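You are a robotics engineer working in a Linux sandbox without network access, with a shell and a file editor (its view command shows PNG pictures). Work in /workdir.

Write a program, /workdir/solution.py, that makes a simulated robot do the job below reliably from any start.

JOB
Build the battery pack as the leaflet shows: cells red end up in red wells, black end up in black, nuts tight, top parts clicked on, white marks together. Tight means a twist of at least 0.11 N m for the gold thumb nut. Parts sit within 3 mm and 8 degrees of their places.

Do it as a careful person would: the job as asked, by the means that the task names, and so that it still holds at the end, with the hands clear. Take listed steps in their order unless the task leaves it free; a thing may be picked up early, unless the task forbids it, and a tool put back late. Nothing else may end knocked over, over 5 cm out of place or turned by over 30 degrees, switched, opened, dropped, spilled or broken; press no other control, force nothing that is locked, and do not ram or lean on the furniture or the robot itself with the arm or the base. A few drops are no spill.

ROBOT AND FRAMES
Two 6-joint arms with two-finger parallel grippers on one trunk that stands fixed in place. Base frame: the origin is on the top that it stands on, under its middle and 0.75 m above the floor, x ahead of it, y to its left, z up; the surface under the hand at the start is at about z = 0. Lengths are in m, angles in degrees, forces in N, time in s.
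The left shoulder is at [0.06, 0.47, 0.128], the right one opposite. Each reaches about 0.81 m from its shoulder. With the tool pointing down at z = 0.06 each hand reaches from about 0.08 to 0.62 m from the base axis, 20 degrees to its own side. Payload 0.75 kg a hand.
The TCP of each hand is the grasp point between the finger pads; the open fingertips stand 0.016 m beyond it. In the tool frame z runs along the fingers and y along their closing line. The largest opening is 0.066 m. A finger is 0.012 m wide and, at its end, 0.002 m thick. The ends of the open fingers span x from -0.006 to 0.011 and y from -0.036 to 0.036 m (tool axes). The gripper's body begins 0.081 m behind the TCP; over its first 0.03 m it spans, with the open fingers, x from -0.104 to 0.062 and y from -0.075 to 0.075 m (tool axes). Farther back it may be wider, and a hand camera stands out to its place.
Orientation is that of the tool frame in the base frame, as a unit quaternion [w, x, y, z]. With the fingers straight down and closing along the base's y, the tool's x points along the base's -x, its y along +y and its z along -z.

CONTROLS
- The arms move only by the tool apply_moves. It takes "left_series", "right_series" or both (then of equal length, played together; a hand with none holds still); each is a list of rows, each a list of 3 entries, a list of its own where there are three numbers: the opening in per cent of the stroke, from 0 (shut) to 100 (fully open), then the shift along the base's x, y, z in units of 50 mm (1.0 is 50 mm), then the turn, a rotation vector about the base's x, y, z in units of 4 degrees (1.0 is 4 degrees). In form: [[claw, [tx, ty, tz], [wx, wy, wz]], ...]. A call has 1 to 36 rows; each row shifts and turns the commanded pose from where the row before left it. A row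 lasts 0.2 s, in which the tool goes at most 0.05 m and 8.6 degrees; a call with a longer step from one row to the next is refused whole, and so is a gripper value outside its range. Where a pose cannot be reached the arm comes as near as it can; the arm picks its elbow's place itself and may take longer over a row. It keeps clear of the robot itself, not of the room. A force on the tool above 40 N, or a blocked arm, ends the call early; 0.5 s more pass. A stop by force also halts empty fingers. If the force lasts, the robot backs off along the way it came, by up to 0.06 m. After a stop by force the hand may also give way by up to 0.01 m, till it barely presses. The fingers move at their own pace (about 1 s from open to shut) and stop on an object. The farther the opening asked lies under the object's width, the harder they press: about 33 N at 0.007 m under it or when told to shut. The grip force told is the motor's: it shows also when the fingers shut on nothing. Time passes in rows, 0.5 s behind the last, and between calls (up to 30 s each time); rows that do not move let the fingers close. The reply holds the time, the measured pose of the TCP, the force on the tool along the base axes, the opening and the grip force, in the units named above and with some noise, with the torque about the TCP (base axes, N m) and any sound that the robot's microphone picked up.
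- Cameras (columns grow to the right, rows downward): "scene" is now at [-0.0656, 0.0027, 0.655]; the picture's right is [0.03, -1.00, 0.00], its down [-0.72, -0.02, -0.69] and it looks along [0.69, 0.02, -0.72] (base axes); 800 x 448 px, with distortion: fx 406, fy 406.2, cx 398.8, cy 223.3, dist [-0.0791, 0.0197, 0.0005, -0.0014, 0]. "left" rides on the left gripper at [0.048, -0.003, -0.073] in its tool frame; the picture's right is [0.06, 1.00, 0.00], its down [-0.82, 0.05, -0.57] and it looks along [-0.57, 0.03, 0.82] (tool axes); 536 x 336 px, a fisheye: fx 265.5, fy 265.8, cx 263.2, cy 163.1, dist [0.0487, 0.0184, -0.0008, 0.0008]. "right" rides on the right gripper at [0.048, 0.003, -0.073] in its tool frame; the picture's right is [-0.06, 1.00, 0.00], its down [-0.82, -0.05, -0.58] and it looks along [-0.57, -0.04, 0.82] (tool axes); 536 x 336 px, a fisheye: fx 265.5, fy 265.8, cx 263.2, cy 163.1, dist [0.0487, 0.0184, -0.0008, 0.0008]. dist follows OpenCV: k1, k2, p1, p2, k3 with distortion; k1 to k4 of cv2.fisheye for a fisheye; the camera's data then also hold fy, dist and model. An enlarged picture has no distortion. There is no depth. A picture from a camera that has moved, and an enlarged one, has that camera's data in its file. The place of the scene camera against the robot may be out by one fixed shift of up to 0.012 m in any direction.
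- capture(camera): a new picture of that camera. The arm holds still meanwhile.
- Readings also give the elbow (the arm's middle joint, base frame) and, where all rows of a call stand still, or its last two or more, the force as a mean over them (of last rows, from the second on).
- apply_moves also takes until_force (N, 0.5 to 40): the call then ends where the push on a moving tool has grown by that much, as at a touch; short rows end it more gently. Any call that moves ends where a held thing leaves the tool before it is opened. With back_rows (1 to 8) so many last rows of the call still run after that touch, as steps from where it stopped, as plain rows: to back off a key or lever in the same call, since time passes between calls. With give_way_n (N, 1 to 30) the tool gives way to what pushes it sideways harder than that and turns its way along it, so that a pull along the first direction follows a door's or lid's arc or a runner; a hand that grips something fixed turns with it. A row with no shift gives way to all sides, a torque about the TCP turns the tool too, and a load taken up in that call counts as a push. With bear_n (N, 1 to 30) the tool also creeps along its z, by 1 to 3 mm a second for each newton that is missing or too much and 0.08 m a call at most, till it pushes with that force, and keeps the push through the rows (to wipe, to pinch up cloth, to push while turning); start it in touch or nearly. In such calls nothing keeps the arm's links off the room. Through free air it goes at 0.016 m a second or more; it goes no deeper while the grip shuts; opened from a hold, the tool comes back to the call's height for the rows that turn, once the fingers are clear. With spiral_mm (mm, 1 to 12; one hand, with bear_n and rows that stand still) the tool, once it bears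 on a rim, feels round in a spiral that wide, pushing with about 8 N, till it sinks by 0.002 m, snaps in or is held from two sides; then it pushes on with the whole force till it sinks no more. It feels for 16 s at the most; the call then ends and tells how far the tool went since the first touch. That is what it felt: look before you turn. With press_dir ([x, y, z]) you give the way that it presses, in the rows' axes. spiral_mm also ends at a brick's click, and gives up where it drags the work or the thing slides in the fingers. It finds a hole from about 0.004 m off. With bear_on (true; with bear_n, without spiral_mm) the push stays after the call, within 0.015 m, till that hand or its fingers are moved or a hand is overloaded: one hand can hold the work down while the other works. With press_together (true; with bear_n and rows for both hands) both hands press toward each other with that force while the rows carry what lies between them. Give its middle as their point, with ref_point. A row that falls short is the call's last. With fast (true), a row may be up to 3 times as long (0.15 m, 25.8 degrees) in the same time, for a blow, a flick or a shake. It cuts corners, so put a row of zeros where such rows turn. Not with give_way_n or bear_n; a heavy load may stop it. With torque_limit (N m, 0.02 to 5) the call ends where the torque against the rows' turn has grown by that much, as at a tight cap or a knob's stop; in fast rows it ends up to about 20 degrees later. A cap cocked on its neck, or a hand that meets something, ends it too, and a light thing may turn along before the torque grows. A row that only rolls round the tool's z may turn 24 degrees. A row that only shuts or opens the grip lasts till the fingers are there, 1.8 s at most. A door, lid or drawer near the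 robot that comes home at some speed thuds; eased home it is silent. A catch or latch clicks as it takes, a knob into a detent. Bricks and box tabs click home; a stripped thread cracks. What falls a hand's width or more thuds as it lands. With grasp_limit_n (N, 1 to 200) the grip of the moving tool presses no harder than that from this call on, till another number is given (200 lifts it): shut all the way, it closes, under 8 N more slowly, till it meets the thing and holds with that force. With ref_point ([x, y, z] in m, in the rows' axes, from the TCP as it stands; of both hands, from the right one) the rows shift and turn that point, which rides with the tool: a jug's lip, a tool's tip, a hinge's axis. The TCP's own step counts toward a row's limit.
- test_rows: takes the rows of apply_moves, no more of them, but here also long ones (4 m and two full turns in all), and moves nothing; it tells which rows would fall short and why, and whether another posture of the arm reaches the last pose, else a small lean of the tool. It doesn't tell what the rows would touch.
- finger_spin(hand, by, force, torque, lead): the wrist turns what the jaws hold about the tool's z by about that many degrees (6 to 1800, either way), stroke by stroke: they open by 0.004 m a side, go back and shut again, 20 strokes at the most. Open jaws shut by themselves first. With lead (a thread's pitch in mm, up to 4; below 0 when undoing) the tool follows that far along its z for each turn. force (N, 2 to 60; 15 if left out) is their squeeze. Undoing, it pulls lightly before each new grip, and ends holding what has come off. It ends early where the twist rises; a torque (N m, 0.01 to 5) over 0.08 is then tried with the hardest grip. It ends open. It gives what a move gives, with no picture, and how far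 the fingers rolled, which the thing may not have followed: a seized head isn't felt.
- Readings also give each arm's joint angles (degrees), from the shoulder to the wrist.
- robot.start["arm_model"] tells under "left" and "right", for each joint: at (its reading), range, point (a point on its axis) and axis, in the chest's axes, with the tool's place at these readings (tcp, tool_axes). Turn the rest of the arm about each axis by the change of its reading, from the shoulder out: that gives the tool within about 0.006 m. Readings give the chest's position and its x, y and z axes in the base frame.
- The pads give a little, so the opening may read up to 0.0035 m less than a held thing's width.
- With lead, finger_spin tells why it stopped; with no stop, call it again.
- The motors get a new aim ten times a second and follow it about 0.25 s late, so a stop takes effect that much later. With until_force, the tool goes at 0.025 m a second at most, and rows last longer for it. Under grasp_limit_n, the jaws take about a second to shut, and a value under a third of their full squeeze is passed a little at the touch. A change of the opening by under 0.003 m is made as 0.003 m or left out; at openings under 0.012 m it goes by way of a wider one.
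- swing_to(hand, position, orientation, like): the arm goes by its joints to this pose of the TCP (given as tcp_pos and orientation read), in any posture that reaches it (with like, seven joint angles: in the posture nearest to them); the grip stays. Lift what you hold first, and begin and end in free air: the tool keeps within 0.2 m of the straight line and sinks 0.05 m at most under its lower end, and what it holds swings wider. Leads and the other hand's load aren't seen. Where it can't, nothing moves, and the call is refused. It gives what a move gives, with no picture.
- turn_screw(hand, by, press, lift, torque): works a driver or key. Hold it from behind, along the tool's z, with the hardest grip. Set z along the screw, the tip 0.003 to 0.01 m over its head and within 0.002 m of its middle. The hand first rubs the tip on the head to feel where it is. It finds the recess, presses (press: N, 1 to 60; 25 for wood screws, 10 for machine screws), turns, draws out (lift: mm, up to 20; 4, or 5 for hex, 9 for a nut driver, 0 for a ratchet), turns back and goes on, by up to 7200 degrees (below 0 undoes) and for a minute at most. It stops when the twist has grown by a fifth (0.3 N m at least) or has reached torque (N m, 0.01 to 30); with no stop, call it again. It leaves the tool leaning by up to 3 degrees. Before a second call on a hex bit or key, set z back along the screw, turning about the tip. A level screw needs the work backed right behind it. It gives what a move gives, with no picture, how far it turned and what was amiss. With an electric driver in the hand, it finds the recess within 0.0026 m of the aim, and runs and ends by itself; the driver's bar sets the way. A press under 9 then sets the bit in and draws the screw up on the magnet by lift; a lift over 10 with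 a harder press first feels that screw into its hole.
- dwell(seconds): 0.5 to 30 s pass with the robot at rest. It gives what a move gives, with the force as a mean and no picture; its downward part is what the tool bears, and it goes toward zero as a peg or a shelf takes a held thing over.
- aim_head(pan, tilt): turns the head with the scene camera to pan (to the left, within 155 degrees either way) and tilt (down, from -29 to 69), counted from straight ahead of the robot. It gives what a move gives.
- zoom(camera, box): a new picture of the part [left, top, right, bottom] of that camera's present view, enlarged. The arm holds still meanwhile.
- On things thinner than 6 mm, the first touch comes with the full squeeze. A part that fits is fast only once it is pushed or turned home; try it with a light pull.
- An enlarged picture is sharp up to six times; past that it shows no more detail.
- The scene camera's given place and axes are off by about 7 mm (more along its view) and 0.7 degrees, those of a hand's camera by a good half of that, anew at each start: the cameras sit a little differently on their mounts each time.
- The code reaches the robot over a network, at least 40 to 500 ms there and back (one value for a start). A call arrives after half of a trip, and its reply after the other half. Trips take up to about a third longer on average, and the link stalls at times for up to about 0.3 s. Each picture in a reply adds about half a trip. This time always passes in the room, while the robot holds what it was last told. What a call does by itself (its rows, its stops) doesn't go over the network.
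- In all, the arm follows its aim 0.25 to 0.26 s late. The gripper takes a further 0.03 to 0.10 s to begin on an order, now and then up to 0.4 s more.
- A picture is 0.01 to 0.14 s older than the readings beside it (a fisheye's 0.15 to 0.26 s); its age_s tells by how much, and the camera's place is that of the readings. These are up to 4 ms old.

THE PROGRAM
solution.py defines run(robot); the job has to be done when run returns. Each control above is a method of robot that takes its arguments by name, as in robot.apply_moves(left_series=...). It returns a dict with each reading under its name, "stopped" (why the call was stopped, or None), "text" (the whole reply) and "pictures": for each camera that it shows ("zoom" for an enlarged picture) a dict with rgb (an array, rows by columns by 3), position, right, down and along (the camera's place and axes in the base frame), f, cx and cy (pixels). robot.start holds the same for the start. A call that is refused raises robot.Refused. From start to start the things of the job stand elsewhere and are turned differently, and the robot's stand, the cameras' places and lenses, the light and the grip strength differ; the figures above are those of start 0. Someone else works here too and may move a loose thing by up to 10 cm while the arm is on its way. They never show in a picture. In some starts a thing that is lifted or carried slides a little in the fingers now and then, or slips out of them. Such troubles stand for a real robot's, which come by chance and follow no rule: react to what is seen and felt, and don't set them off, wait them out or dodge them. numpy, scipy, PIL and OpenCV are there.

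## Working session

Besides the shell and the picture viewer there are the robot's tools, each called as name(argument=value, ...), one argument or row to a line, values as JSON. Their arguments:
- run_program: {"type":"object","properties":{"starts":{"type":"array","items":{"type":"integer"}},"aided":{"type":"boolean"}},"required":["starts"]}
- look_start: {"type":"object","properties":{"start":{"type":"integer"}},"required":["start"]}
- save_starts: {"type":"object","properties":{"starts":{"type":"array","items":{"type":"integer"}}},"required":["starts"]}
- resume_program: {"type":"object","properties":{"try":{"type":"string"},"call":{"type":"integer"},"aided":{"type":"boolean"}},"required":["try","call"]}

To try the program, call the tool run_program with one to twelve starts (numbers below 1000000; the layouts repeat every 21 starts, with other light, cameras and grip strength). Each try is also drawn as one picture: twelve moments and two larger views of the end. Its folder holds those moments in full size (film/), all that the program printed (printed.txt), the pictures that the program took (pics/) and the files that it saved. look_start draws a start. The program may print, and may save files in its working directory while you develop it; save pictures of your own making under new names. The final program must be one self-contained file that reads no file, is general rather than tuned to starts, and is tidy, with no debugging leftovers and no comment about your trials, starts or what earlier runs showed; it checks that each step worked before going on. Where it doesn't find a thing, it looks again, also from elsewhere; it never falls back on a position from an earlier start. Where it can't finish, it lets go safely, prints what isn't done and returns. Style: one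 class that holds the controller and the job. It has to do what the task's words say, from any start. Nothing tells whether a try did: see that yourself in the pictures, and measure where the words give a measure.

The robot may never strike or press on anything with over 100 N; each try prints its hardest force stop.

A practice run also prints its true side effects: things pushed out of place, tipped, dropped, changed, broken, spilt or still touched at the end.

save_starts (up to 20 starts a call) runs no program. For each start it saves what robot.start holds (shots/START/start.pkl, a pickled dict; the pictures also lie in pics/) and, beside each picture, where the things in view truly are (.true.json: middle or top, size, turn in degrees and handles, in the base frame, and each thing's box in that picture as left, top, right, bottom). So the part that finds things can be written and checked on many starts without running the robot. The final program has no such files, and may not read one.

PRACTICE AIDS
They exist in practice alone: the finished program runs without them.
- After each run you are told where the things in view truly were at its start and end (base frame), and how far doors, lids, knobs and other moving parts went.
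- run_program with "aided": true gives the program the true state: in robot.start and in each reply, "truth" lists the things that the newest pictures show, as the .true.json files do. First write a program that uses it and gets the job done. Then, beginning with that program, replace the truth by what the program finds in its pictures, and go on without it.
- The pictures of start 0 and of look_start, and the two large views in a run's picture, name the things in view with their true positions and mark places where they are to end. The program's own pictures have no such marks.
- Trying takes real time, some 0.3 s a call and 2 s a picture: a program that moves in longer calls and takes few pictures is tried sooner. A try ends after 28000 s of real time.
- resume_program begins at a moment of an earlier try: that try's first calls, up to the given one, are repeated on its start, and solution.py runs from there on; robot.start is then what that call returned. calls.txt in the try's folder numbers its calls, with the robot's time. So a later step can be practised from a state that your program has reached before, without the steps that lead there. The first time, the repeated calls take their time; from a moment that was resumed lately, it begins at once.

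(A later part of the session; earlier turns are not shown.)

```bash
cd /workdir; cat src/40_class.py
```

```text
# ---------------------------------------------------------------- the controller and the job

class PackBuilder:
    """Drives the arms and cameras, keeps a model of the bench, and builds the pack.

    A step that does not work out raises RuntimeError; the job then looks at the bench anew and tries again.
    """

    def __init__(self, robot):
        self.robot = robot
        self.lenses = dict(robot.start['pictures'])
        self.fixtures, self.parts = [], []
        self.eye = self.holder = self.tray = self.plate = None
        self.clicks = 0
        self.arms = [self.new_arm('left', 1), self.new_arm('right', -1)]

    # ------------------------------------------------------------ readings

    def new_arm(self, name, side):
        arm = Record(name=name, side=side, shoulder=np.array([60, 470 * side, 128]), T=None, way=np.zeros(6),
                     rest=pose([330, 620 * side, 260], tool(30 * side, 0)), claw=100, held=None, width=0, shunned=[],
                     errors=0 * ERROR_SPREAD, doubt=np.diag(ERROR_SPREAD ** 2), calibrated=False)
        self.read_arm(arm, self.robot.start)
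        arm.given_mount = arm.mount = inverse(tool_pose(arm.shoulder, arm.read)) @ camera_pose(self.lenses[name])
        self.trust(arm)
        return arm

    def call(self, control, **arguments):
        reply = getattr(self.robot, control)(**arguments)
        self.clicks += any(sound in reply['text'] for sound in ('click', 'snap'))
        for arm in self.arms:
            if arm.name + '_tcp_pos' in reply:
                self.read_arm(arm, reply)
        return reply

    def read_arm(self, arm, reply):
        arm.opening, arm.moment = 1000 * reply[arm.name + '_opening'], np.array(reply[arm.name + '_moment'])
        R = Rotation.from_quat(np.roll(reply[arm.name + '_orientation'], -1)).as_matrix()
        self.follow(arm, pose(1000 * np.array(reply[arm.name + '_tcp_pos']), R))

    def follow(self, arm, reading):
        """Takes in a reading of the hand's pose; what was known to hold only near the last one fades."""
        arm.read = joint_angles(arm.shoulder, reading)
        if arm.T is not None:
            fade = np.ones(len(arm.errors))
            fade[-6:] = np.exp(-apart(arm.T, true_pose(arm, arm.read)) @ [1, 3] / 200)
            arm.errors, arm.doubt = fade * arm.errors, np.outer(fade, fade) * arm.doubt
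            arm.doubt += np.diag((1 - fade ** 2) * ERROR_SPREAD ** 2)
        self.picture_arm(arm)

    def picture_arm(self, arm):
        arm.base, arm.T = arm.shoulder + arm.errors[6:9], true_pose(arm, arm.read)
        arm.bodies = arm_bodies(arm.base, arm.T, arm.opening)
        if arm.held:
            arm.held.T = arm.T @ arm.grip

    def other(self, arm):
        return self.arms[arm is self.arms[0]]

    # ------------------------------------------------------------ moving

    def trust(self, arm):
        """Takes a free arm to be at rest where its command, its sag and its friction put it."""
        arm.aim = arm.read
        arm.command = tool_pose(arm.shoulder, arm.read + sag(arm.read) + FRICTION * arm.way)

    def play(self, arm, path, rest=1, push=None, **limits):
        """Plays a path of joint readings and returns why it was cut short, if it was.

        Each joint is led by its sag and its friction, and by what it takes to bear down with the forces of a push.
        A hard push leaves the friction out, which would show as a sideways force and set off the force stop.
        """
        rows = []
        for k, read in enumerate(path):
            arm.way = np.where(np.abs(read - arm.aim) > 0.003, np.sign(read - arm.aim), arm.way)
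            lead = sag(read) + FRICTION * arm.way
            if push:
                lever = np.degrees(jacobian(arm.base, read + arm.errors[:6], push.point)[2])
                lead -= push.forces[k] * lever / STIFFNESS + FRICTION * arm.way * ramp(push.forces[k], 18, 26)
            target = tool_pose(arm.shoulder, read + lead)
            twist = twist_between(arm.command, target)
            count = int(max(norm(twist[:3]) / 48, norm(twist[3:]) / 8.3)) + 1
            rows += [[arm.claw, list(twist[:3] / count / 50), list(twist[3:] / count / 4)]] * count
            arm.aim, arm.command = read, target
        rows += [[arm.claw, [0, 0, 0], [0, 0, 0]]] * rest
        for first in range(0, len(rows), 36):
            reply = self.call('apply_moves', **{arm.name + '_series': rows[first:first + 36]}, **limits)
            if reply['stopped']:
                for one in self.arms:
                    gave_way = 10 * (one is arm and 'force' in reply['stopped'])
                    one.aim, one.command = one.read, shifted(tool_pose(one.shoulder, one.read), gave_way * Z)
                return reply['stopped']
            if 'out of reach' in reply['text']:
                self.trust(arm)
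                return 'a pose was out of reach'
        return None

    def drive(self, arm, path, rest=1, push=None):
        """Plays a path that has to run to its end."""
        if stopped := self.play(arm, path, rest, push):
            self.play(arm, [arm.aim], 2)
            self.trust(arm)
            raise RuntimeError(f'the {arm.name} arm was stopped ({stopped})')

    def set_jaws(self, arm, opening):
        arm.claw = float(np.clip(100 * opening / FULL_OPENING, 0, 100))
        self.drive(arm, [], rest=3)

    def glide(self, arm, T, pace=10):
        """Moves the hand on a straight line."""
        start = true_pose(arm, arm.aim)
        count = int(apart(start, T) @ [1, 3] / pace) + 1
        self.drive(arm, [reading_for(arm, between(start, T, (k + 1) / count)) for k in range(count)])

    def nudge(self, arm, T, point, slack, pace=6):
        """Moves the hand a short way, sparing joints that would have to turn back against their friction.

        slack tells how much a miss of the point and of the hand's turn matters along each axis.
        """
        wanted = wrap(reading_for(arm, T) - arm.aim)
        J = jacobian(arm.base, arm.aim + arm.errors[:6], point) / np.array(slack)[:, None]
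        choices = []
        for used in itertools.product((0, 1), repeat=6):
            A = J * used
            step = np.linalg.solve(A.T @ A + 1e-3 * np.eye(6), A.T @ J @ wanted)
            unsure = (step * arm.way < 0) * 0.7 * FRICTION + 0.03 * np.abs(step) + 0.01 * np.array(used)
            choices.append((norm(J @ (step - wanted)) ** 2 + norm(J * unsure) ** 2, step))
        step = min(choices, key=lambda choice: choice[0])[1]
        count = int(norm(jacobian(arm.base, arm.aim)[:3] @ step) / pace) + 1
        self.drive(arm, [arm.aim + step * (k + 1) / count for k in range(count)])

    def settle(self, arm, T, point, slack, tries=6):
        """Nudges a free hand till it is at a pose, within the slack."""
        local = place(inverse(T), point)
        for _ in range(tries):
            self.trust(arm)
            miss = np.r_[place(arm.T, local) - point, twist_between(T, arm.T)[3:]]
            if norm(miss / slack) < 1.2:
                break
            self.nudge(arm, T, point, slack)
        self.trust(arm)

    def obstacles(self, arm=None, without=None):
        """All that an arm must not run into."""
        bodies = self.fixtures + [part for part in self.lying() if part is not without]
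        return obstacle_set(bodies + (self.other(arm).bodies if arm else []))

    def travel(self, arm, T, opening=None):
        """Swings the arm by its joints to a pose, raised at the shoulder as far as the things on the way ask."""
        if opening is not None:
            arm.claw = float(np.clip(100 * opening / FULL_OPENING, 0, 100))
        start, goal, obstacles = arm.read, reading_for(arm, T), self.obstacles(arm)

        def rows_for(a, b):
            return max(np.abs(b - a).max() / 6, apart(true_pose(arm, a), true_pose(arm, b))[0] / 35) + 1e-3

        def cost_of(a, b, limit):
            cost = 0
            for share in np.linspace(1, 0, int(1.5 * rows_for(a, b)) + 1, endpoint=False):
                hand = true_pose(arm, a + share * (b - a))
                movers = arm_bodies(arm.base, hand, arm.opening) + ([body(arm.held.shape, hand @ arm.grip)] if arm.held else [])
                gone, left = apart(hand, arm.T)[0], apart(hand, T)[0]
                cost += min(crowding(movers, obstacles, min(25, 0.4 * gone, 0.4 * left)), 100 if gone < 30 else BLOCKED)
                if cost > limit:
                    break
            return cost

        best, corners = BLOCKED, None
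        for lifts in sorted(itertools.product((0, 4, 9, 16, 26, 40), repeat=2), key=sum):
            way = [start, start - lifts[0] * np.eye(6)[1], goal - lifts[1] * np.eye(6)[1], goal]
            cost = 0.15 * sum(map(rows_for, way, way[1:]))
            for a, b in ((way[1], way[2]), (way[0], way[1]), (way[2], way[3])):
                if cost < best and norm(b - a) > 0:
                    cost += cost_of(a, b, best - cost)
            if cost < best:
                best, corners = cost, way
        if corners is None:
            raise RuntimeError(f'no clear way for the {arm.name} arm')
        marks = np.cumsum([0] + list(map(rows_for, corners, corners[1:])))
        count = int(marks[-1]) + 4
        speeds = np.minimum(np.minimum(np.arange(1, count + 1) / 2, np.arange(count, 0, -1) / 4), 1)
        along = np.cumsum(speeds) / speeds.sum() * marks[-1]
        self.trust(arm)
        self.drive(arm, np.array([np.interp(along, marks, joint) for joint in np.transpose(corners)]).T)
        self.trust(arm)

    def park(self, arm):
        if apart(arm.T, arm.rest)[0] > 60:
            self.travel(arm, arm.rest)

    # ------------------------------------------------------------ looking

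    def scene(self):
        return self.fixtures + self.parts + self.arms[0].bodies + self.arms[1].bodies

    def head_view(self, points):
        picture = self.call('zoom', camera='scene', box=zoom_box(self.lenses['scene'], place(inverse(self.eye), points)))
        return make_view(picture['pictures']['zoom'], self.eye, self.scene())

    def hand_view(self, arm, points):
        box = zoom_box(self.lenses[arm.name], place(inverse(arm.T @ arm.mount), points))
        picture = self.call('zoom', camera=arm.name, box=box)['pictures']['zoom']
        self.follow(arm, camera_pose(picture) @ inverse(arm.given_mount))
        return make_view(picture, arm.T @ arm.mount, [thing for thing in self.scene() if not among(thing, arm.bodies[4:])])

    def both_views(self, arm, points):
        head, hand = self.head_view(points), self.hand_view(arm, points)
        head.scene = self.scene()
        return head, hand

    def hand_freedom(self, arm, view):
        """The unknown motion of a hand with all that rides on it, as far as the arm's errors leave it open."""
        free = freedom([view] + arm.bodies + ([arm.held] if arm.held else []), arm.T[:3, 3], 1, 1)
        free.map = error_map(arm, arm.read)
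        free.prior = free.map @ arm.doubt @ free.map.T + np.diag(np.repeat([0.15, 0.04], 3) ** 2)
        return free

    def lying(self):
        return [part for part in self.parts if not among(part, [arm.held for arm in self.arms])]

    def pack(self):
        return [self.holder, self.plate] + [part for part in self.lying() if part.place]

    def landmarks(self):
        """What shows best where the pack stands: the holder, and the cover once it is on."""
        return [self.holder] + [part for part in self.pack()[2:] if part.kind is COVER]

    def pack_freedom(self, shift):
        """The unknown slide of the holder on the tray, with all that is seated on it."""
        return freedom(self.pack(), self.holder.T[:3, 3], [shift, shift, 0.001], [0.001, 0.001, shift / 2])

    def learn(self, arm, free, view):
        """Updates the arm's errors from where its hand was seen; a great surprise shakes what was learnt before."""
        if free.step @ inverse(free.prior) @ free.step > 40:
            more = np.diag(ERROR_SPREAD ** 2) / 4
            arm.doubt, free.prior = arm.doubt + more, free.prior + free.map @ more @ free.map.T
        gain = arm.doubt @ free.map.T @ inverse(free.prior)
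        seen = arm.bodies[4].T
        arm.errors = arm.errors + gain @ free.step
        arm.doubt = arm.doubt - gain @ (free.prior - free.doubt) @ gain.T
        arm.errors[-6:] += twist_between(true_pose(arm, arm.read), seen)
        arm.mount = inverse(seen) @ view.T
        if arm.held:
            arm.grip = inverse(seen) @ arm.held.T
        self.picture_arm(arm)

    def look(self, arm, part, shift, twist, reach=3, slide=0.7, also=()):
        """Measures a hand, a part and the pack from both sides, in pictures that also hold other poses of the part.

        shift and twist tell how far the part may be from where it is thought to be, and slide how far the pack.
        """
        tips = place(arm.T, around(TIP - 10 * Z, [12, arm.opening / 2 + 10, 15]))
        head, hand = views = self.both_views(arm, np.vstack([tips, *[surround(part, T) for T in (part.T, *also)]]))
        free, marks = self.hand_freedom(arm, hand), [mark for mark in self.landmarks() if mark is not part]
        fit([*itertools.product(views, [part] + marks + arm.bodies[:2]), (hand, self.tray)],
            [free, freedom([hand], hand.T[:3, 3], 0.15, 0.05), freedom([part], middle(part), shift, twist),
             self.pack_freedom(slide), *[freedom([cover], middle(cover), 0.3, 0.15) for cover in marks[1:]]], reach)
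        share, count = agreement(views, *marks)
        if count > 120 and share < 0.25:
            raise RuntimeError('the holder has moved')
        rate(views, part)
        self.learn(arm, free, hand)
        return views

    def floor(self, point):
        return TRAY_FLOOR * (np.abs(place(inverse(self.tray.T), point)[:2]) < TRAY.high[:2]).all()

    def find_fixtures(self, pan, tilt):
        """Finds the holder on its tray, which also tells how the head camera truly sits, and the leaflet."""
        self.call('aim_head', pan=pan, tilt=tilt)
        self.fixtures = []
        self.lenses['scene'] = self.call('capture', camera='scene')['pictures']['scene']
        self.eye = camera_pose(self.lenses['scene'])
        for y in (0, 200, -200):
            view = self.head_view(around([490, y, 20], [170, 250, 20]))
            found = [recognise(view, blob, [BASE], lambda _: TRAY_FLOOR + WELL_FLOOR)
                     for blob in blobs(view, RED) if 300 < blob.point[0] < 700 and blob.area > 500]
            if any(holder.score > 0.5 for holder in found):
                break
        else:
            raise RuntimeError('the holder was not found')
        seen = max(found, key=lambda holder: holder.score).T
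        T = pose([*seen[:2, 3], TRAY_FLOOR], turn(heading(seen[:, 0]) * Z))
        self.eye = shifted(self.eye, T[:3, 3] - seen[:3, 3])
        self.fixtures = [body(shape, T) for shape in (HOLDER, TRAY, HOLDER_PLATE, BENCH)]
        self.holder, self.tray, self.plate = self.fixtures[:3]
        close = self.head_view(place(T, around([0, 0, 50], [60, 110, 60])))
        views = self.tiles() + [close]
        frees = [freedom(views, self.eye[:3, 3], 7, 0.7), freedom(self.fixtures, T[:3, 3], [30, 30, 0.01], [0.001, 0.001, 3])]
        fit([(close, self.holder)], frees, 5)
        fit([(close, self.holder)] + [(view, self.tray) for view in views[:-1]], frees, 8)
        self.eye = close.T
        view = self.head_view(around([200, 0, 0], [170, 480, 0]))
        leaflet = [body(shape, leaflet_pose(view).T) for shape in (LEAFLET_FOOT, LEAFLET_SHEET, LEAFLET_RIBS)]
        view.scene += leaflet
        fit([(view, thing) for thing in leaflet[:2]], [freedom(leaflet, middle(leaflet[0]), [10, 10, 0.01], [0.01, 0.01, 3])], 8)
        if agreement([view], leaflet[0])[0] < 0.4:
            raise RuntimeError('the leaflet was not found')
        self.fixtures += leaflet

    def tiles(self):
        return [self.head_view(place(self.tray.T, around([-10, y, 20], [190, 230, 20]))) for y in (0, -360, 360)]

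    def missing(self):
        return [kind for kind, count in KIT if sum(part.kind is kind for part in self.parts) < count]

    def search(self, view, close_up):
        """Adds the missing parts that a view shows; close_up takes a view of some points by the same camera."""
        for colour in (BLUE, TEAL, WHITE, ORANGE, GREEN, RED, GOLD):
            tried = []
            while kinds := [kind for kind in self.missing() if colour in kind.colours]:
                rest = unexplained(view)
                fresh = [blob for blob in blobs(rest, colour) if blob.area > 120 and in_frame(view, blob.pixel, 40)
                         and self.on_bench(blob.point) and all(norm(blob.pixel - pixel) > 5 for pixel in tried)]
                if not fresh:
                    break
                tried.append(fresh[0].pixel)
                size = max(kind.shape.radius for kind in kinds)
                close = unexplained(close_up(around(fresh[0].point, [1.2 * size, 1.2 * size, 20])))
                part = recognise(close, Record(point=fresh[0].point, pixel=project(close, fresh[0].point)), kinds, self.floor)
                if part.score > 0.36:
                    part.place, part.fast = None, False
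                    self.parts.append(part)
                    view.scene = view.scene + [part]

    def on_bench(self, point):
        x, y, _ = place(inverse(self.tray.T), point)
        return -260 < x < 200 and abs(y) < 620

    def loose(self, kind=None):
        return [part for part in self.lying() if not part.place and among(kind, (None, part.kind))]

    def find_pack(self, view):
        """Follows the holder, which lies loose on the tray, and looks for it farther off if it was moved."""
        pack, marks = self.pack(), self.landmarks()
        before, found = [thing.T for thing in pack], []
        for yaw in (None, 0, 15, -15, 30, -30, 50, -50, 70, -70, 90, -90):
            for thing, T in zip(pack, before):
                thing.T = about(before[0][:3, 3], (yaw or 0) * Z) @ T
            if yaw is not None:
                rough_fit([(view, pack)], [freedom(pack, self.holder.T[:3, 3], [100, 100, 0.001], 0.001)], 120)
                fit([(view, mark) for mark in marks], [self.pack_freedom(10)], 10)
            fit([(view, mark) for mark in marks], [self.pack_freedom(2)], 4)
            share, count = agreement([view], *marks)
            found.append((share + 0.15 * (yaw is None), [thing.T for thing in pack]))
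            if share > 0.5 or (yaw is None and count < 60):
                break
        for thing, T in zip(pack, max(found, key=lambda one: one[0])[1]):
            thing.T = T

    def survey(self):
        """Forgets the loose parts that are no longer where they were, and looks for those that are missing."""
        views = self.tiles()
        self.find_pack(views[0])
        for part in self.loose():
            share, count = agreement(views, part)
            if count > 15 and share < 0.3:
                self.forget(part)
        for view in views:
            view.scene = self.scene()
            self.search(view, self.head_view)

    def search_place(self, target):
        """Adds a part that was lost sight of if it shows in or just over a place."""
        kind, seat = target.kind, self.seat(target)
        guesses = [body(kind.shape, shifted(seat, share * kind.gates[0] * Z), kind=kind, place=target, fast=False)
                   for share in (0, 0.5, 1)]
        view = self.head_view(surround(guesses[1], guesses[1].T))
        for part in guesses:
            view.scene = self.scene() + [part]
            fit([(view, part)], [freedom([part], middle(part), 1.5, 3)], 4)
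            part.score = agreement([view], part)[0] * min(1, best_shift(view, [part], 2)[1] + 0.3)
        part = max(guesses, key=lambda guess: guess.score)
        self.note('guess', guesses)
        if part.score > 0.32:
            part.place = target if self.in_place(part) else None
            self.parts.append(part)

    def hunt(self, target):
        """Looks for the part for a place with the arms out of the way, and then from above with the hands' cameras."""
        for arm in self.arms:
            self.park(arm)
        self.survey()
        if not self.loose(target.kind):
            self.search_place(target)
        for x, y in itertools.product((90, -110), (110, -110, 330, -330)):
            if self.loose(target.kind) or self.occupant(target):
                break
            spot, arm = place(self.tray.T, [x, y, 0]), self.arms[y < 0]
            self.park(self.other(arm))
            poses = [pose(spot, tool(azimuth, lean)) @ pose(-290 * arm.mount[:3, 2] - arm.mount[:3, 3])
                     for azimuth in range(0, 360, 30) for lean in (-35, -25, -15, 0, 15)]
            if self.attempt(self.go_to_best, arm, poses, FULL_OPENING):
                self.search(self.hand_view(arm, around(spot, [130, 140, 0])), lambda points: self.hand_view(arm, points))

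    def best_pose(self, arms, poses, opening):
        """The arm and the one of these hand poses that suit each other best."""
        obstacles, least, best = self.obstacles(), BLOCKED, None
        for arm in arms:
            for cost, T in zip(posture_cost(arm, np.array(poses)), poses):
                if cost < least and (cost := cost + crowding(arm_bodies(arm.base, T, opening), obstacles)) < least:
                    least, best = cost, (arm, T)
        if not best:
            raise RuntimeError('no hand can get there')
        return best

    def go_to_best(self, arm, poses, opening):
        self.travel(*self.best_pose([arm], poses, 90), opening)

    def find_mount(self, arm):
        """Finds how a hand's camera truly sits, from the outlines of the fingers at two openings against the tray."""
        spots = [place(self.holder.T, [x, arm.side * y, z]) for x in (-90, -50) for y in (230, 300) for z in (125, 150)]
        self.go_to_best(arm, [pose(spot, tool(0, 0)) for spot in spots], 50)
        pairs = []
        for opening in (50, 16):
            self.set_jaws(arm, opening)
            view = self.hand_view(arm, place(arm.T, around(TIP - 15 * Z, [20, 45, 25])))
            pairs += [(view, tip) for tip in arm.bodies[:2]]
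        views = [view for view, _ in pairs[::2]]
        shifts = np.array(list(itertools.product(range(-11, 12), range(-11, 12), range(-17, 18)))) @ view.T[:3, :3].T
        best = shifts[sum(darkness(view, tip, shifts) for view, tip in pairs).argmax()]
        for view in views:
            view.T = shifted(view.T, best)
        fit(pairs, [freedom(views, view.T[:3, 3], 1.5, 0.4)], 1.5)
        arm.mount = inverse(arm.T) @ view.T
        self.note('mount', arm, pairs)

    def calibrate(self, arm):
        """Learns an arm's errors from views of the holder in several postures, in which the holder has to stay put."""
        arm.errors, arm.doubt, arm.mount = 0 * ERROR_SPREAD, np.diag(ERROR_SPREAD ** 2), arm.given_mount
        self.picture_arm(arm)
        self.find_mount(arm)
        stood, centre, sightings = self.holder.T, place(self.holder.T, [0, 0, 30]), 0
        azimuth = heading(centre - arm.base)
        for turned, lean, rolled, reach in ((0, 20, 0, 45), (25, 35, 35, 25), (-25, 25, -35, 15)):
            self.go_to_best(arm, [pose(centre + lift * Z, tool(azimuth + turned, lean + more) @ turn(rolled * Z))
                                  @ pose([-40, 0, -140]) for more in (0, 10, 20) for lift in (0, 30, 60, 90)], 30)
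            head, hand = self.both_views(arm, np.vstack([place(arm.T, around(TIP - 15 * Z, [20, 35, 25])),
                                                         place(self.holder.T, around([0, 0, 50], [45, 95, 55]))]))
            free = self.hand_freedom(arm, hand)
            rough_fit([(hand, [self.holder]), (head, arm.bodies[:5])], [free], reach)
            marks = [(hand, self.holder), (hand, self.tray)]
            fit(marks + [(hand, part) for part in self.parts], [free], 10)
            fit(marks, [free], 8)
            fit(marks + list(itertools.product((head, hand), arm.bodies[:2])), [free, freedom([hand], hand.T[:3, 3], 1, 0.2)], 3)
            if agreement([hand], self.holder)[0] > 0.4:
                self.learn(arm, free, hand)
                sightings += 1
            self.picture_arm(arm)
        self.park(arm)
        self.find_pack(self.head_view(place(stood, around([0, 0, 50], [150, 200, 50]))))
        arm.calibrated = sightings > 1 and apart(stood, self.holder.T)[0] < 4
```

```bash
cd /workdir; cat src/50_job.py; cat dev/wrap.py; cat dev/v.sh; cat dev/st.py
```

```text
    # ------------------------------------------------------------ the job

    def seated(self, kind):
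        return next((part for part in self.parts if part.place and part.kind is kind), None)

    def seat(self, target):
        return (self.seated(target.on) or self.holder).T @ target.T

    def occupant(self, target):
        return next((part for part in self.parts if part.place is target), None)

    def done(self, target):
        return any(part.place is target and part.fast for part in self.parts)

    def miss(self, part, target):
        """How far a part lies from a place: sideways, in height, and by its turn."""
        seat = self.seat(target)
        shift = middle(part) - place(seat, part.shape.middle)
        if len(part.kind.spins) > 2:
            return norm(shift[:2]), shift[2], angle(part.T[:3, 2], seat[:3, 2])
        return norm(shift[:2]), shift[2], min(apart(part.T, seat @ spin)[1] for spin in part.kind.spins)

    def in_place(self, part):
        aside, high, turned = self.miss(part, part.place)
        return part.score > 0.3 and aside < 2.6 and turned < 7 and high < part.kind.gates[0] - 1

    def confirm(self, arm, part, locked):
        """Looks whether a part that was let go is in its place; locked tells that it has clicked or turned tight.

        If it does not seem to be in its place, the head camera has another look with the arms out of its way.
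        """
        left, doubt, part.fast = part.T, 0.35 if locked else 1, locked
        _, hand = self.look(arm, part, doubt * np.array([0.8, 0.8, 1.2]), 1.3 * doubt)
        self.note('miss', part, part.place)
        if locked and part.score > 0.15:
            return
        if not self.in_place(part):
            self.recover()
            part.T, views = left, [hand, self.head_view(surround(part, left))]
            fit([(view, part) for view in views], [freedom([part], middle(part), 0.8 * doubt, 1.3 * doubt)], 3)
            rate(views, part)
            self.note('miss', part, part.place)
        if part.score < 0.25:
            self.forget(part)
        elif not self.in_place(part):
            part.place, part.fast = None, False
        elif not (part.place.on or part.kind is NUT):
            part.fast = self.miss(part, part.place)[1] < 1.6

    def bring(self, target):
        """Takes a loose part to a place, or one stage nearer to it."""
        if not self.loose(target.kind):
            return self.hunt(target)
        route = self.plan(self.loose(target.kind), self.seat(target))
        self.note('plan', route)
        first, *stages, last = route.stops
        self.pick(route.part, first)
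        if stages and not stages[0].aloft:
            return self.lay_down(first.arm, stages[0].T)
        if stages:
            self.hand_over(route.part, *stages)
        self.insert(last.arm, target)

    def advance(self, target):
        """Brings a part to a place or makes it fast there; one that stays high is to be taken out again."""
        self.survey()
        part = self.occupant(target)
        if not part:
            return self.bring(target)
        (self.tighten if part.kind is NUT else self.press)(part)
        if part.place and not part.fast and self.miss(part, target)[1] > 3.5:
            part.place = None

    def recover(self):
        """Frees both hands and takes them out of the way."""
        for arm in sorted(self.arms, key=lambda one: one.held is not None):
            if arm.held and arm.opening < arm.width - 5:
                self.forget(arm.held)
                self.let_go(arm, 14)
            if arm.held and arm.held.place:
                self.let_go(arm)
            self.lift_off(arm)
            if arm.held:
                self.find_pack(self.tiles()[0])
                self.lay_down(arm)
            self.park(arm)

    def attempt(self, step, *arguments):
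        """Runs a step and tells whether it went without trouble."""
        try:
            step(*arguments)
        except (RuntimeError, ValueError, cv2.error, self.robot.Refused) as trouble:
            print(f'Trouble: {trouble}.')
            self.note('trouble', trouble)
            return False
        return True

    def clear_hands(self):
        """Frees the hands after trouble, and has them shun the poses at which it came."""
        for arm in self.arms:
            arm.shunned.append(arm.T)
        return any(self.attempt(self.recover) for _ in range(3))

    def persist(self, step, done, tries):
        """Repeats a step till it is done; after any trouble the hands are freed first."""
        for _ in range(tries):
            if done() or not (self.attempt(step) or self.clear_hands()):
                break
        return done()

    def fill(self, target):
        for arm in self.arms:
            arm.shunned = []
        return self.persist(lambda: self.advance(target), lambda: self.done(target), 12)

    def abandon(self, arm):
        """Lowers what a hand still holds onto whatever lies under it, and lets go of it."""
        if part := arm.held:
            below = middle(part)[2] - cast(self.obstacles().bodies, middle(part), -Z[None])[0][0]
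            self.attempt(self.rise, arm, max(below, 0) - place(part.T, part.shape.points)[:, 2].min())
        self.let_go(arm, 20)
        self.rise(arm, 60)

    def spread_arms(self):
        """Takes the arms out of the head camera's view, high above whatever stands on the bench."""
        for arm in self.arms:
            raised, goal = arm.read - 8 * np.eye(6)[1], joint_angles(arm.shoulder, arm.rest)
            self.drive(arm, [*np.linspace(arm.read, raised, 4)[1:], *np.linspace(raised, goal, 22)[1:]])
            self.trust(arm)

    def prepare(self):
        """Finds what stands on the bench and calibrates the arms; tells whether that worked."""
        return (any(self.attempt(self.spread_arms) for _ in range(2))
                and any(self.attempt(self.find_fixtures, *gaze) for gaze in ((0, 52), (0, 47), (8, 56), (-8, 56)))
                and self.attempt(self.survey)
                and all(self.persist(lambda: self.calibrate(arm), lambda: arm.calibrated, 4) for arm in self.arms))

    def build(self):
        if self.prepare():
            all(self.fill(target) for target in PLACES)
            if not self.clear_hands():
                for arm in self.arms:
                    self.attempt(self.abandon, arm)
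        left = [target.name for target in PLACES if not self.done(target)]
        print(f'Not done: {", ".join(left)}.' if left else 'The pack is built.')


def run(robot):
    PackBuilder(robot).build()


import pickle, time, traceback
np.set_printoptions(precision=2, suppress=True, linewidth=200)
_out = []
import builtins
def print(*a):
    _out.append(' '.join(str(x) for x in a).replace('np.float64', '').replace('np.int64', ''))
    if _out[-1].startswith(('Trouble', 'Not done', 'The pack')): builtins.print(_out[-1][:110])
def r2(x): return np.round(np.asarray(x, float), 2)
class Dev(PackBuilder):
    def __init__(s, robot):
        s.log = []; s.ready = []; s.n = 0; s.start = {k: v for k, v in robot.start.items()}
        global SNAP
        if robot.start['t'] < 5: SNAP = None
        if SNAP: s.robot = robot; restore(s, SNAP)
        else: super().__init__(robot)
    def call(s, control, **kw):
        pre = {a.name: dict(aim=a.aim.copy(), way=a.way.copy(), command=a.command.copy(), read=a.read.copy()) for a in s.arms}
        r = super().call(control, **kw); s.n += 1
        d = {k: v for k, v in r.items() if k != 'pictures'}
        d['pictures'] = {c: {k: v for k, v in p.items() if k != 'rgb'} for c, p in r.get('pictures', {}).items()}
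        d.update(control=control, args=kw, pre=pre, who=[f.name for f in traceback.extract_stack()[-8:-1]], post={a.name: dict(read=a.read.copy(), T=a.T.copy()) for a in s.arms})
        s.log.append(d)
        if r.get('stopped'): print(s.n, 'STOPPED', r['stopped'])
        snd = [l for l in r.get('text', '').split('\n') if any(w in l for w in ('sound', 'heard', 'click', 'thud', 'crack', 'microphone', 'snap'))]
        if snd: print(s.n, 'SOUND', snd)
        return r
    def learn(s, arm, free, view):
        m = arm.mount; q = free.step @ inverse(free.prior) @ free.step; super().learn(arm, free, view); s.last = free
        if q > 25: print(s.n, '  SURPRISE', round(q))
        if not s.parts or arm.name not in s.ready: print(s.n, '  cal', r2(free.step), r2(twist_between(m, arm.mount)))
    def look(s, arm, p, *more, **kw):
        b = p.T.copy(); g = arm.grip.copy() if arm.held else None; h = s.holder.T
        v = super().look(arm, p, *more, **kw)
        print(s.n, '  look', arm.name[0], r2(s.last.step), p.kind.name, round(p.score, 2), r2(twist_between(b if p is not arm.held else g, p.T if p is not arm.held else arm.grip)).tolist(), 'H', r2(agreement(v, *s.landmarks())), r2(twist_between(h, s.holder.T)[[0, 1, 5]]))
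        return v
    def tiles(s):
        v = super().tiles()
        if s.parts: print(s.n, ' tiles H', r2(agreement(v, s.holder)), ' '.join(f"{p.kind.name[:3]}{'*' * bool(p.place)}:{a[0]:.2f}/{a[1]}" for p in s.parts for a in [agreement(v, p)]))
        return v
    def calibrate(s, arm):
        super().calibrate(arm); s.ready.append(arm.name); print(s.n, 'calib', arm.name, arm.errors[:9], 'mount', twist_between(arm.given_mount, arm.mount))
    def note(s, what, *a):
        if what == 'plan':
            print(s.n, 'plan', round(a[0].cost, 1), [(t.arm.name, round(angle(-(t.T @ t.hold.T)[:3, 2], Z)), round(t.hold.width), joint_angles(t.arm.base, t.T @ t.hold.T).round().astype(int).tolist()) for t in a[0].stops]); return
        if what == 'mount': print(s.n, 'mount', r2(twist_between(a[0].given_mount, a[0].mount)), [r2(agreement([v], t)).tolist() for v, t in a[1]]); s.pairs = None; return
        if what == 'miss': print(s.n, '  miss', r2(s.miss(*a)), 'holder', r2(twist_between(s.tray.T, s.holder.T)[[0, 1, 5]])); return
        if what == 'guess': print(s.n, '  guess', [(round(p.score, 2), r2(s.miss(p, p.place)).tolist()) for p in a[0]]); return
        if what == 'trouble':
            if not isinstance(a[0], RuntimeError): print(traceback.format_exc()[-900:])
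            return
        if what == 'twist': print(s.n, '    twist', round(a[1][-1] - a[1][0], 3), 'lag', r2(twist_between(true_pose(a[0], a[0].aim), a[0].T))); return
        if what == 'nut': print(s.n, '    nut', r2(s.miss(a[0], a[0].place)), 'holder', r2(twist_between(s.tray.T, s.holder.T)[[0, 1, 5]]), 'helper', r2(twist_between(true_pose(a[1], a[1].aim), a[1].T)[:3]), [e for e in s.log if a[1].name + '_wrist_force' in e][-1][a[1].name + '_wrist_force']); return
        if what == 'touch': print(s.n, 'touch', a[0].name, round(angle(-a[1][:3, 2], Z)), joint_angles(a[0].base, a[1]).round()); return
        if what == 'stroke': print(s.n, 'stroke', a[0].name, round(angle(-a[1][:3, 2], Z)), a[2], joint_angles(a[0].base, a[1]).round()); return
        if what == 'bear': print(s.n, '    bear', r2(twist_between(true_pose(a[0], a[0].aim), a[0].T)), s.log[-1].get(a[0].name + '_mean force')); return
        arm, seat = a[:2]; part = a[2] if len(a) > 2 else arm.held
        h = (part.shape.high - part.shape.low)[2] / 2
        foot = part.shape.middle - h * Z * np.sign(seat[2, 2])
        last = [e for e in s.log if arm.name + '_wrist_force' in e][-1]
        print(s.n, '   ', what, place(part.T, foot) - place(seat, foot), twist_between(seat, part.T)[3:], 'F', last[arm.name + '_wrist_force'], 'open', round(arm.opening, 1))
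    def fill(s, target):
        k = [i for i, p in enumerate(PLACES) if p is target][0]
        if k >= UPTO: return False
        if s.done(target): return True
        open(f'snap_{k}.txt', 'w').write(f'{s.n} ' + snapshot(s)); print(s.n, '=====', k, target.name, 'cpu', round(time.process_time()))
        return super().fill(target)
    def prepare(s):
        if SNAP:
            for a in s.arms: a.shunned = []
        return bool(SNAP) or super().prepare()
    def save(s):
        pickle.dump(s.log, open('log.pkl', 'wb')); pickle.dump(s.start, open('start.pkl', 'wb'))
def run(robot):
    b = Dev(robot)
    try: b.build()
    except Exception: print(traceback.format_exc()[-1500:])
    finally: b.save(); print('calls', b.n, 'cpu', round(time.process_time())); open('dev.txt', 'w').write('\n'.join(_out) + '\n')

import io, base64, zlib
def _named():
    out = {}
    for k, v in globals().items():
        if isinstance(v, Record) and k.isupper():
            out[k] = v
            if hasattr(v, 'shape') and k != 'BASE': out[k + '.shape'] = v.shape
    for k, v in enumerate(FINGERTIPS + FINGER_ROOTS + [l for _, l in LINKS]): out['arm%d' % k] = v
    for k, v in enumerate(PLACES): out['place%d' % k] = v
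    return out
def snapshot(s):
    ids = {id(v): k for k, v in _named().items()}; f = io.BytesIO()
    class P(pickle.Pickler):
        def persistent_id(_, o): return ids.get(id(o)) if isinstance(o, Record) else None
    d = {k: v for k, v in vars(s).items() if k not in ('robot', 'log', 'start', 'last')}
    d['lenses'] = {c: {**p, 'rgb': np.zeros(p['rgb'].shape[:2] + (0,))} for c, p in s.lenses.items()}
    P(f).dump(d); return base64.b64encode(zlib.compress(f.getvalue())).decode()
def restore(s, text):
    names = _named()
    class U(pickle.Unpickler):
        def persistent_load(_, k): return names[k]
    vars(s).update(U(io.BytesIO(zlib.decompress(base64.b64decode(text)))).load())
SNAP, UPTO = None, 99
#!/bin/bash
# v.sh run_start from_place [to_place] [full]
f=/workdir/runs/$1/dev.txt
awk -v a="===== $2 " -v b="===== $((${3:-$2}+1)) " 'index($0,a){p=1} index($0,b){p=0} p' $f | cut -c1-${W:-170}
import sys,glob,re
run=int(sys.argv[1])
for f in sorted(glob.glob(f'/workdir/runs/{run:03d}_start*/dev.txt'),key=lambda f:int(f.split('start')[1].split('/')[0])):
    out=[]; cur=None; last=''
    for l in open(f):
        if '=====' in l: cur=[l.split()[2],'',0]; out.append(cur)
        elif cur:
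            w=l.split()
            if len(w)>1 and w[1]=='feel':
                if last!='feel': cur[1]+='f'
            elif len(w)>1 and w[1]=='plan': cur[1]+='P' if l.count("('")<3 else 'R'
            elif l.startswith('Trouble'): cur[1]+='!'
            elif 'STOPPED' in l and 'torque' not in l: cur[1]+='S'
            elif 'SOUND' in l: cur[1]+='*' if 'thud' not in l else 'T'
            if len(w)>1: last=w[1]
    print(f.split('start')[1].split('/')[0], ' '.join(f"{c[0]}:{re.sub('!{3,}','!!!',c[1])[:22]}" for c in out))
```

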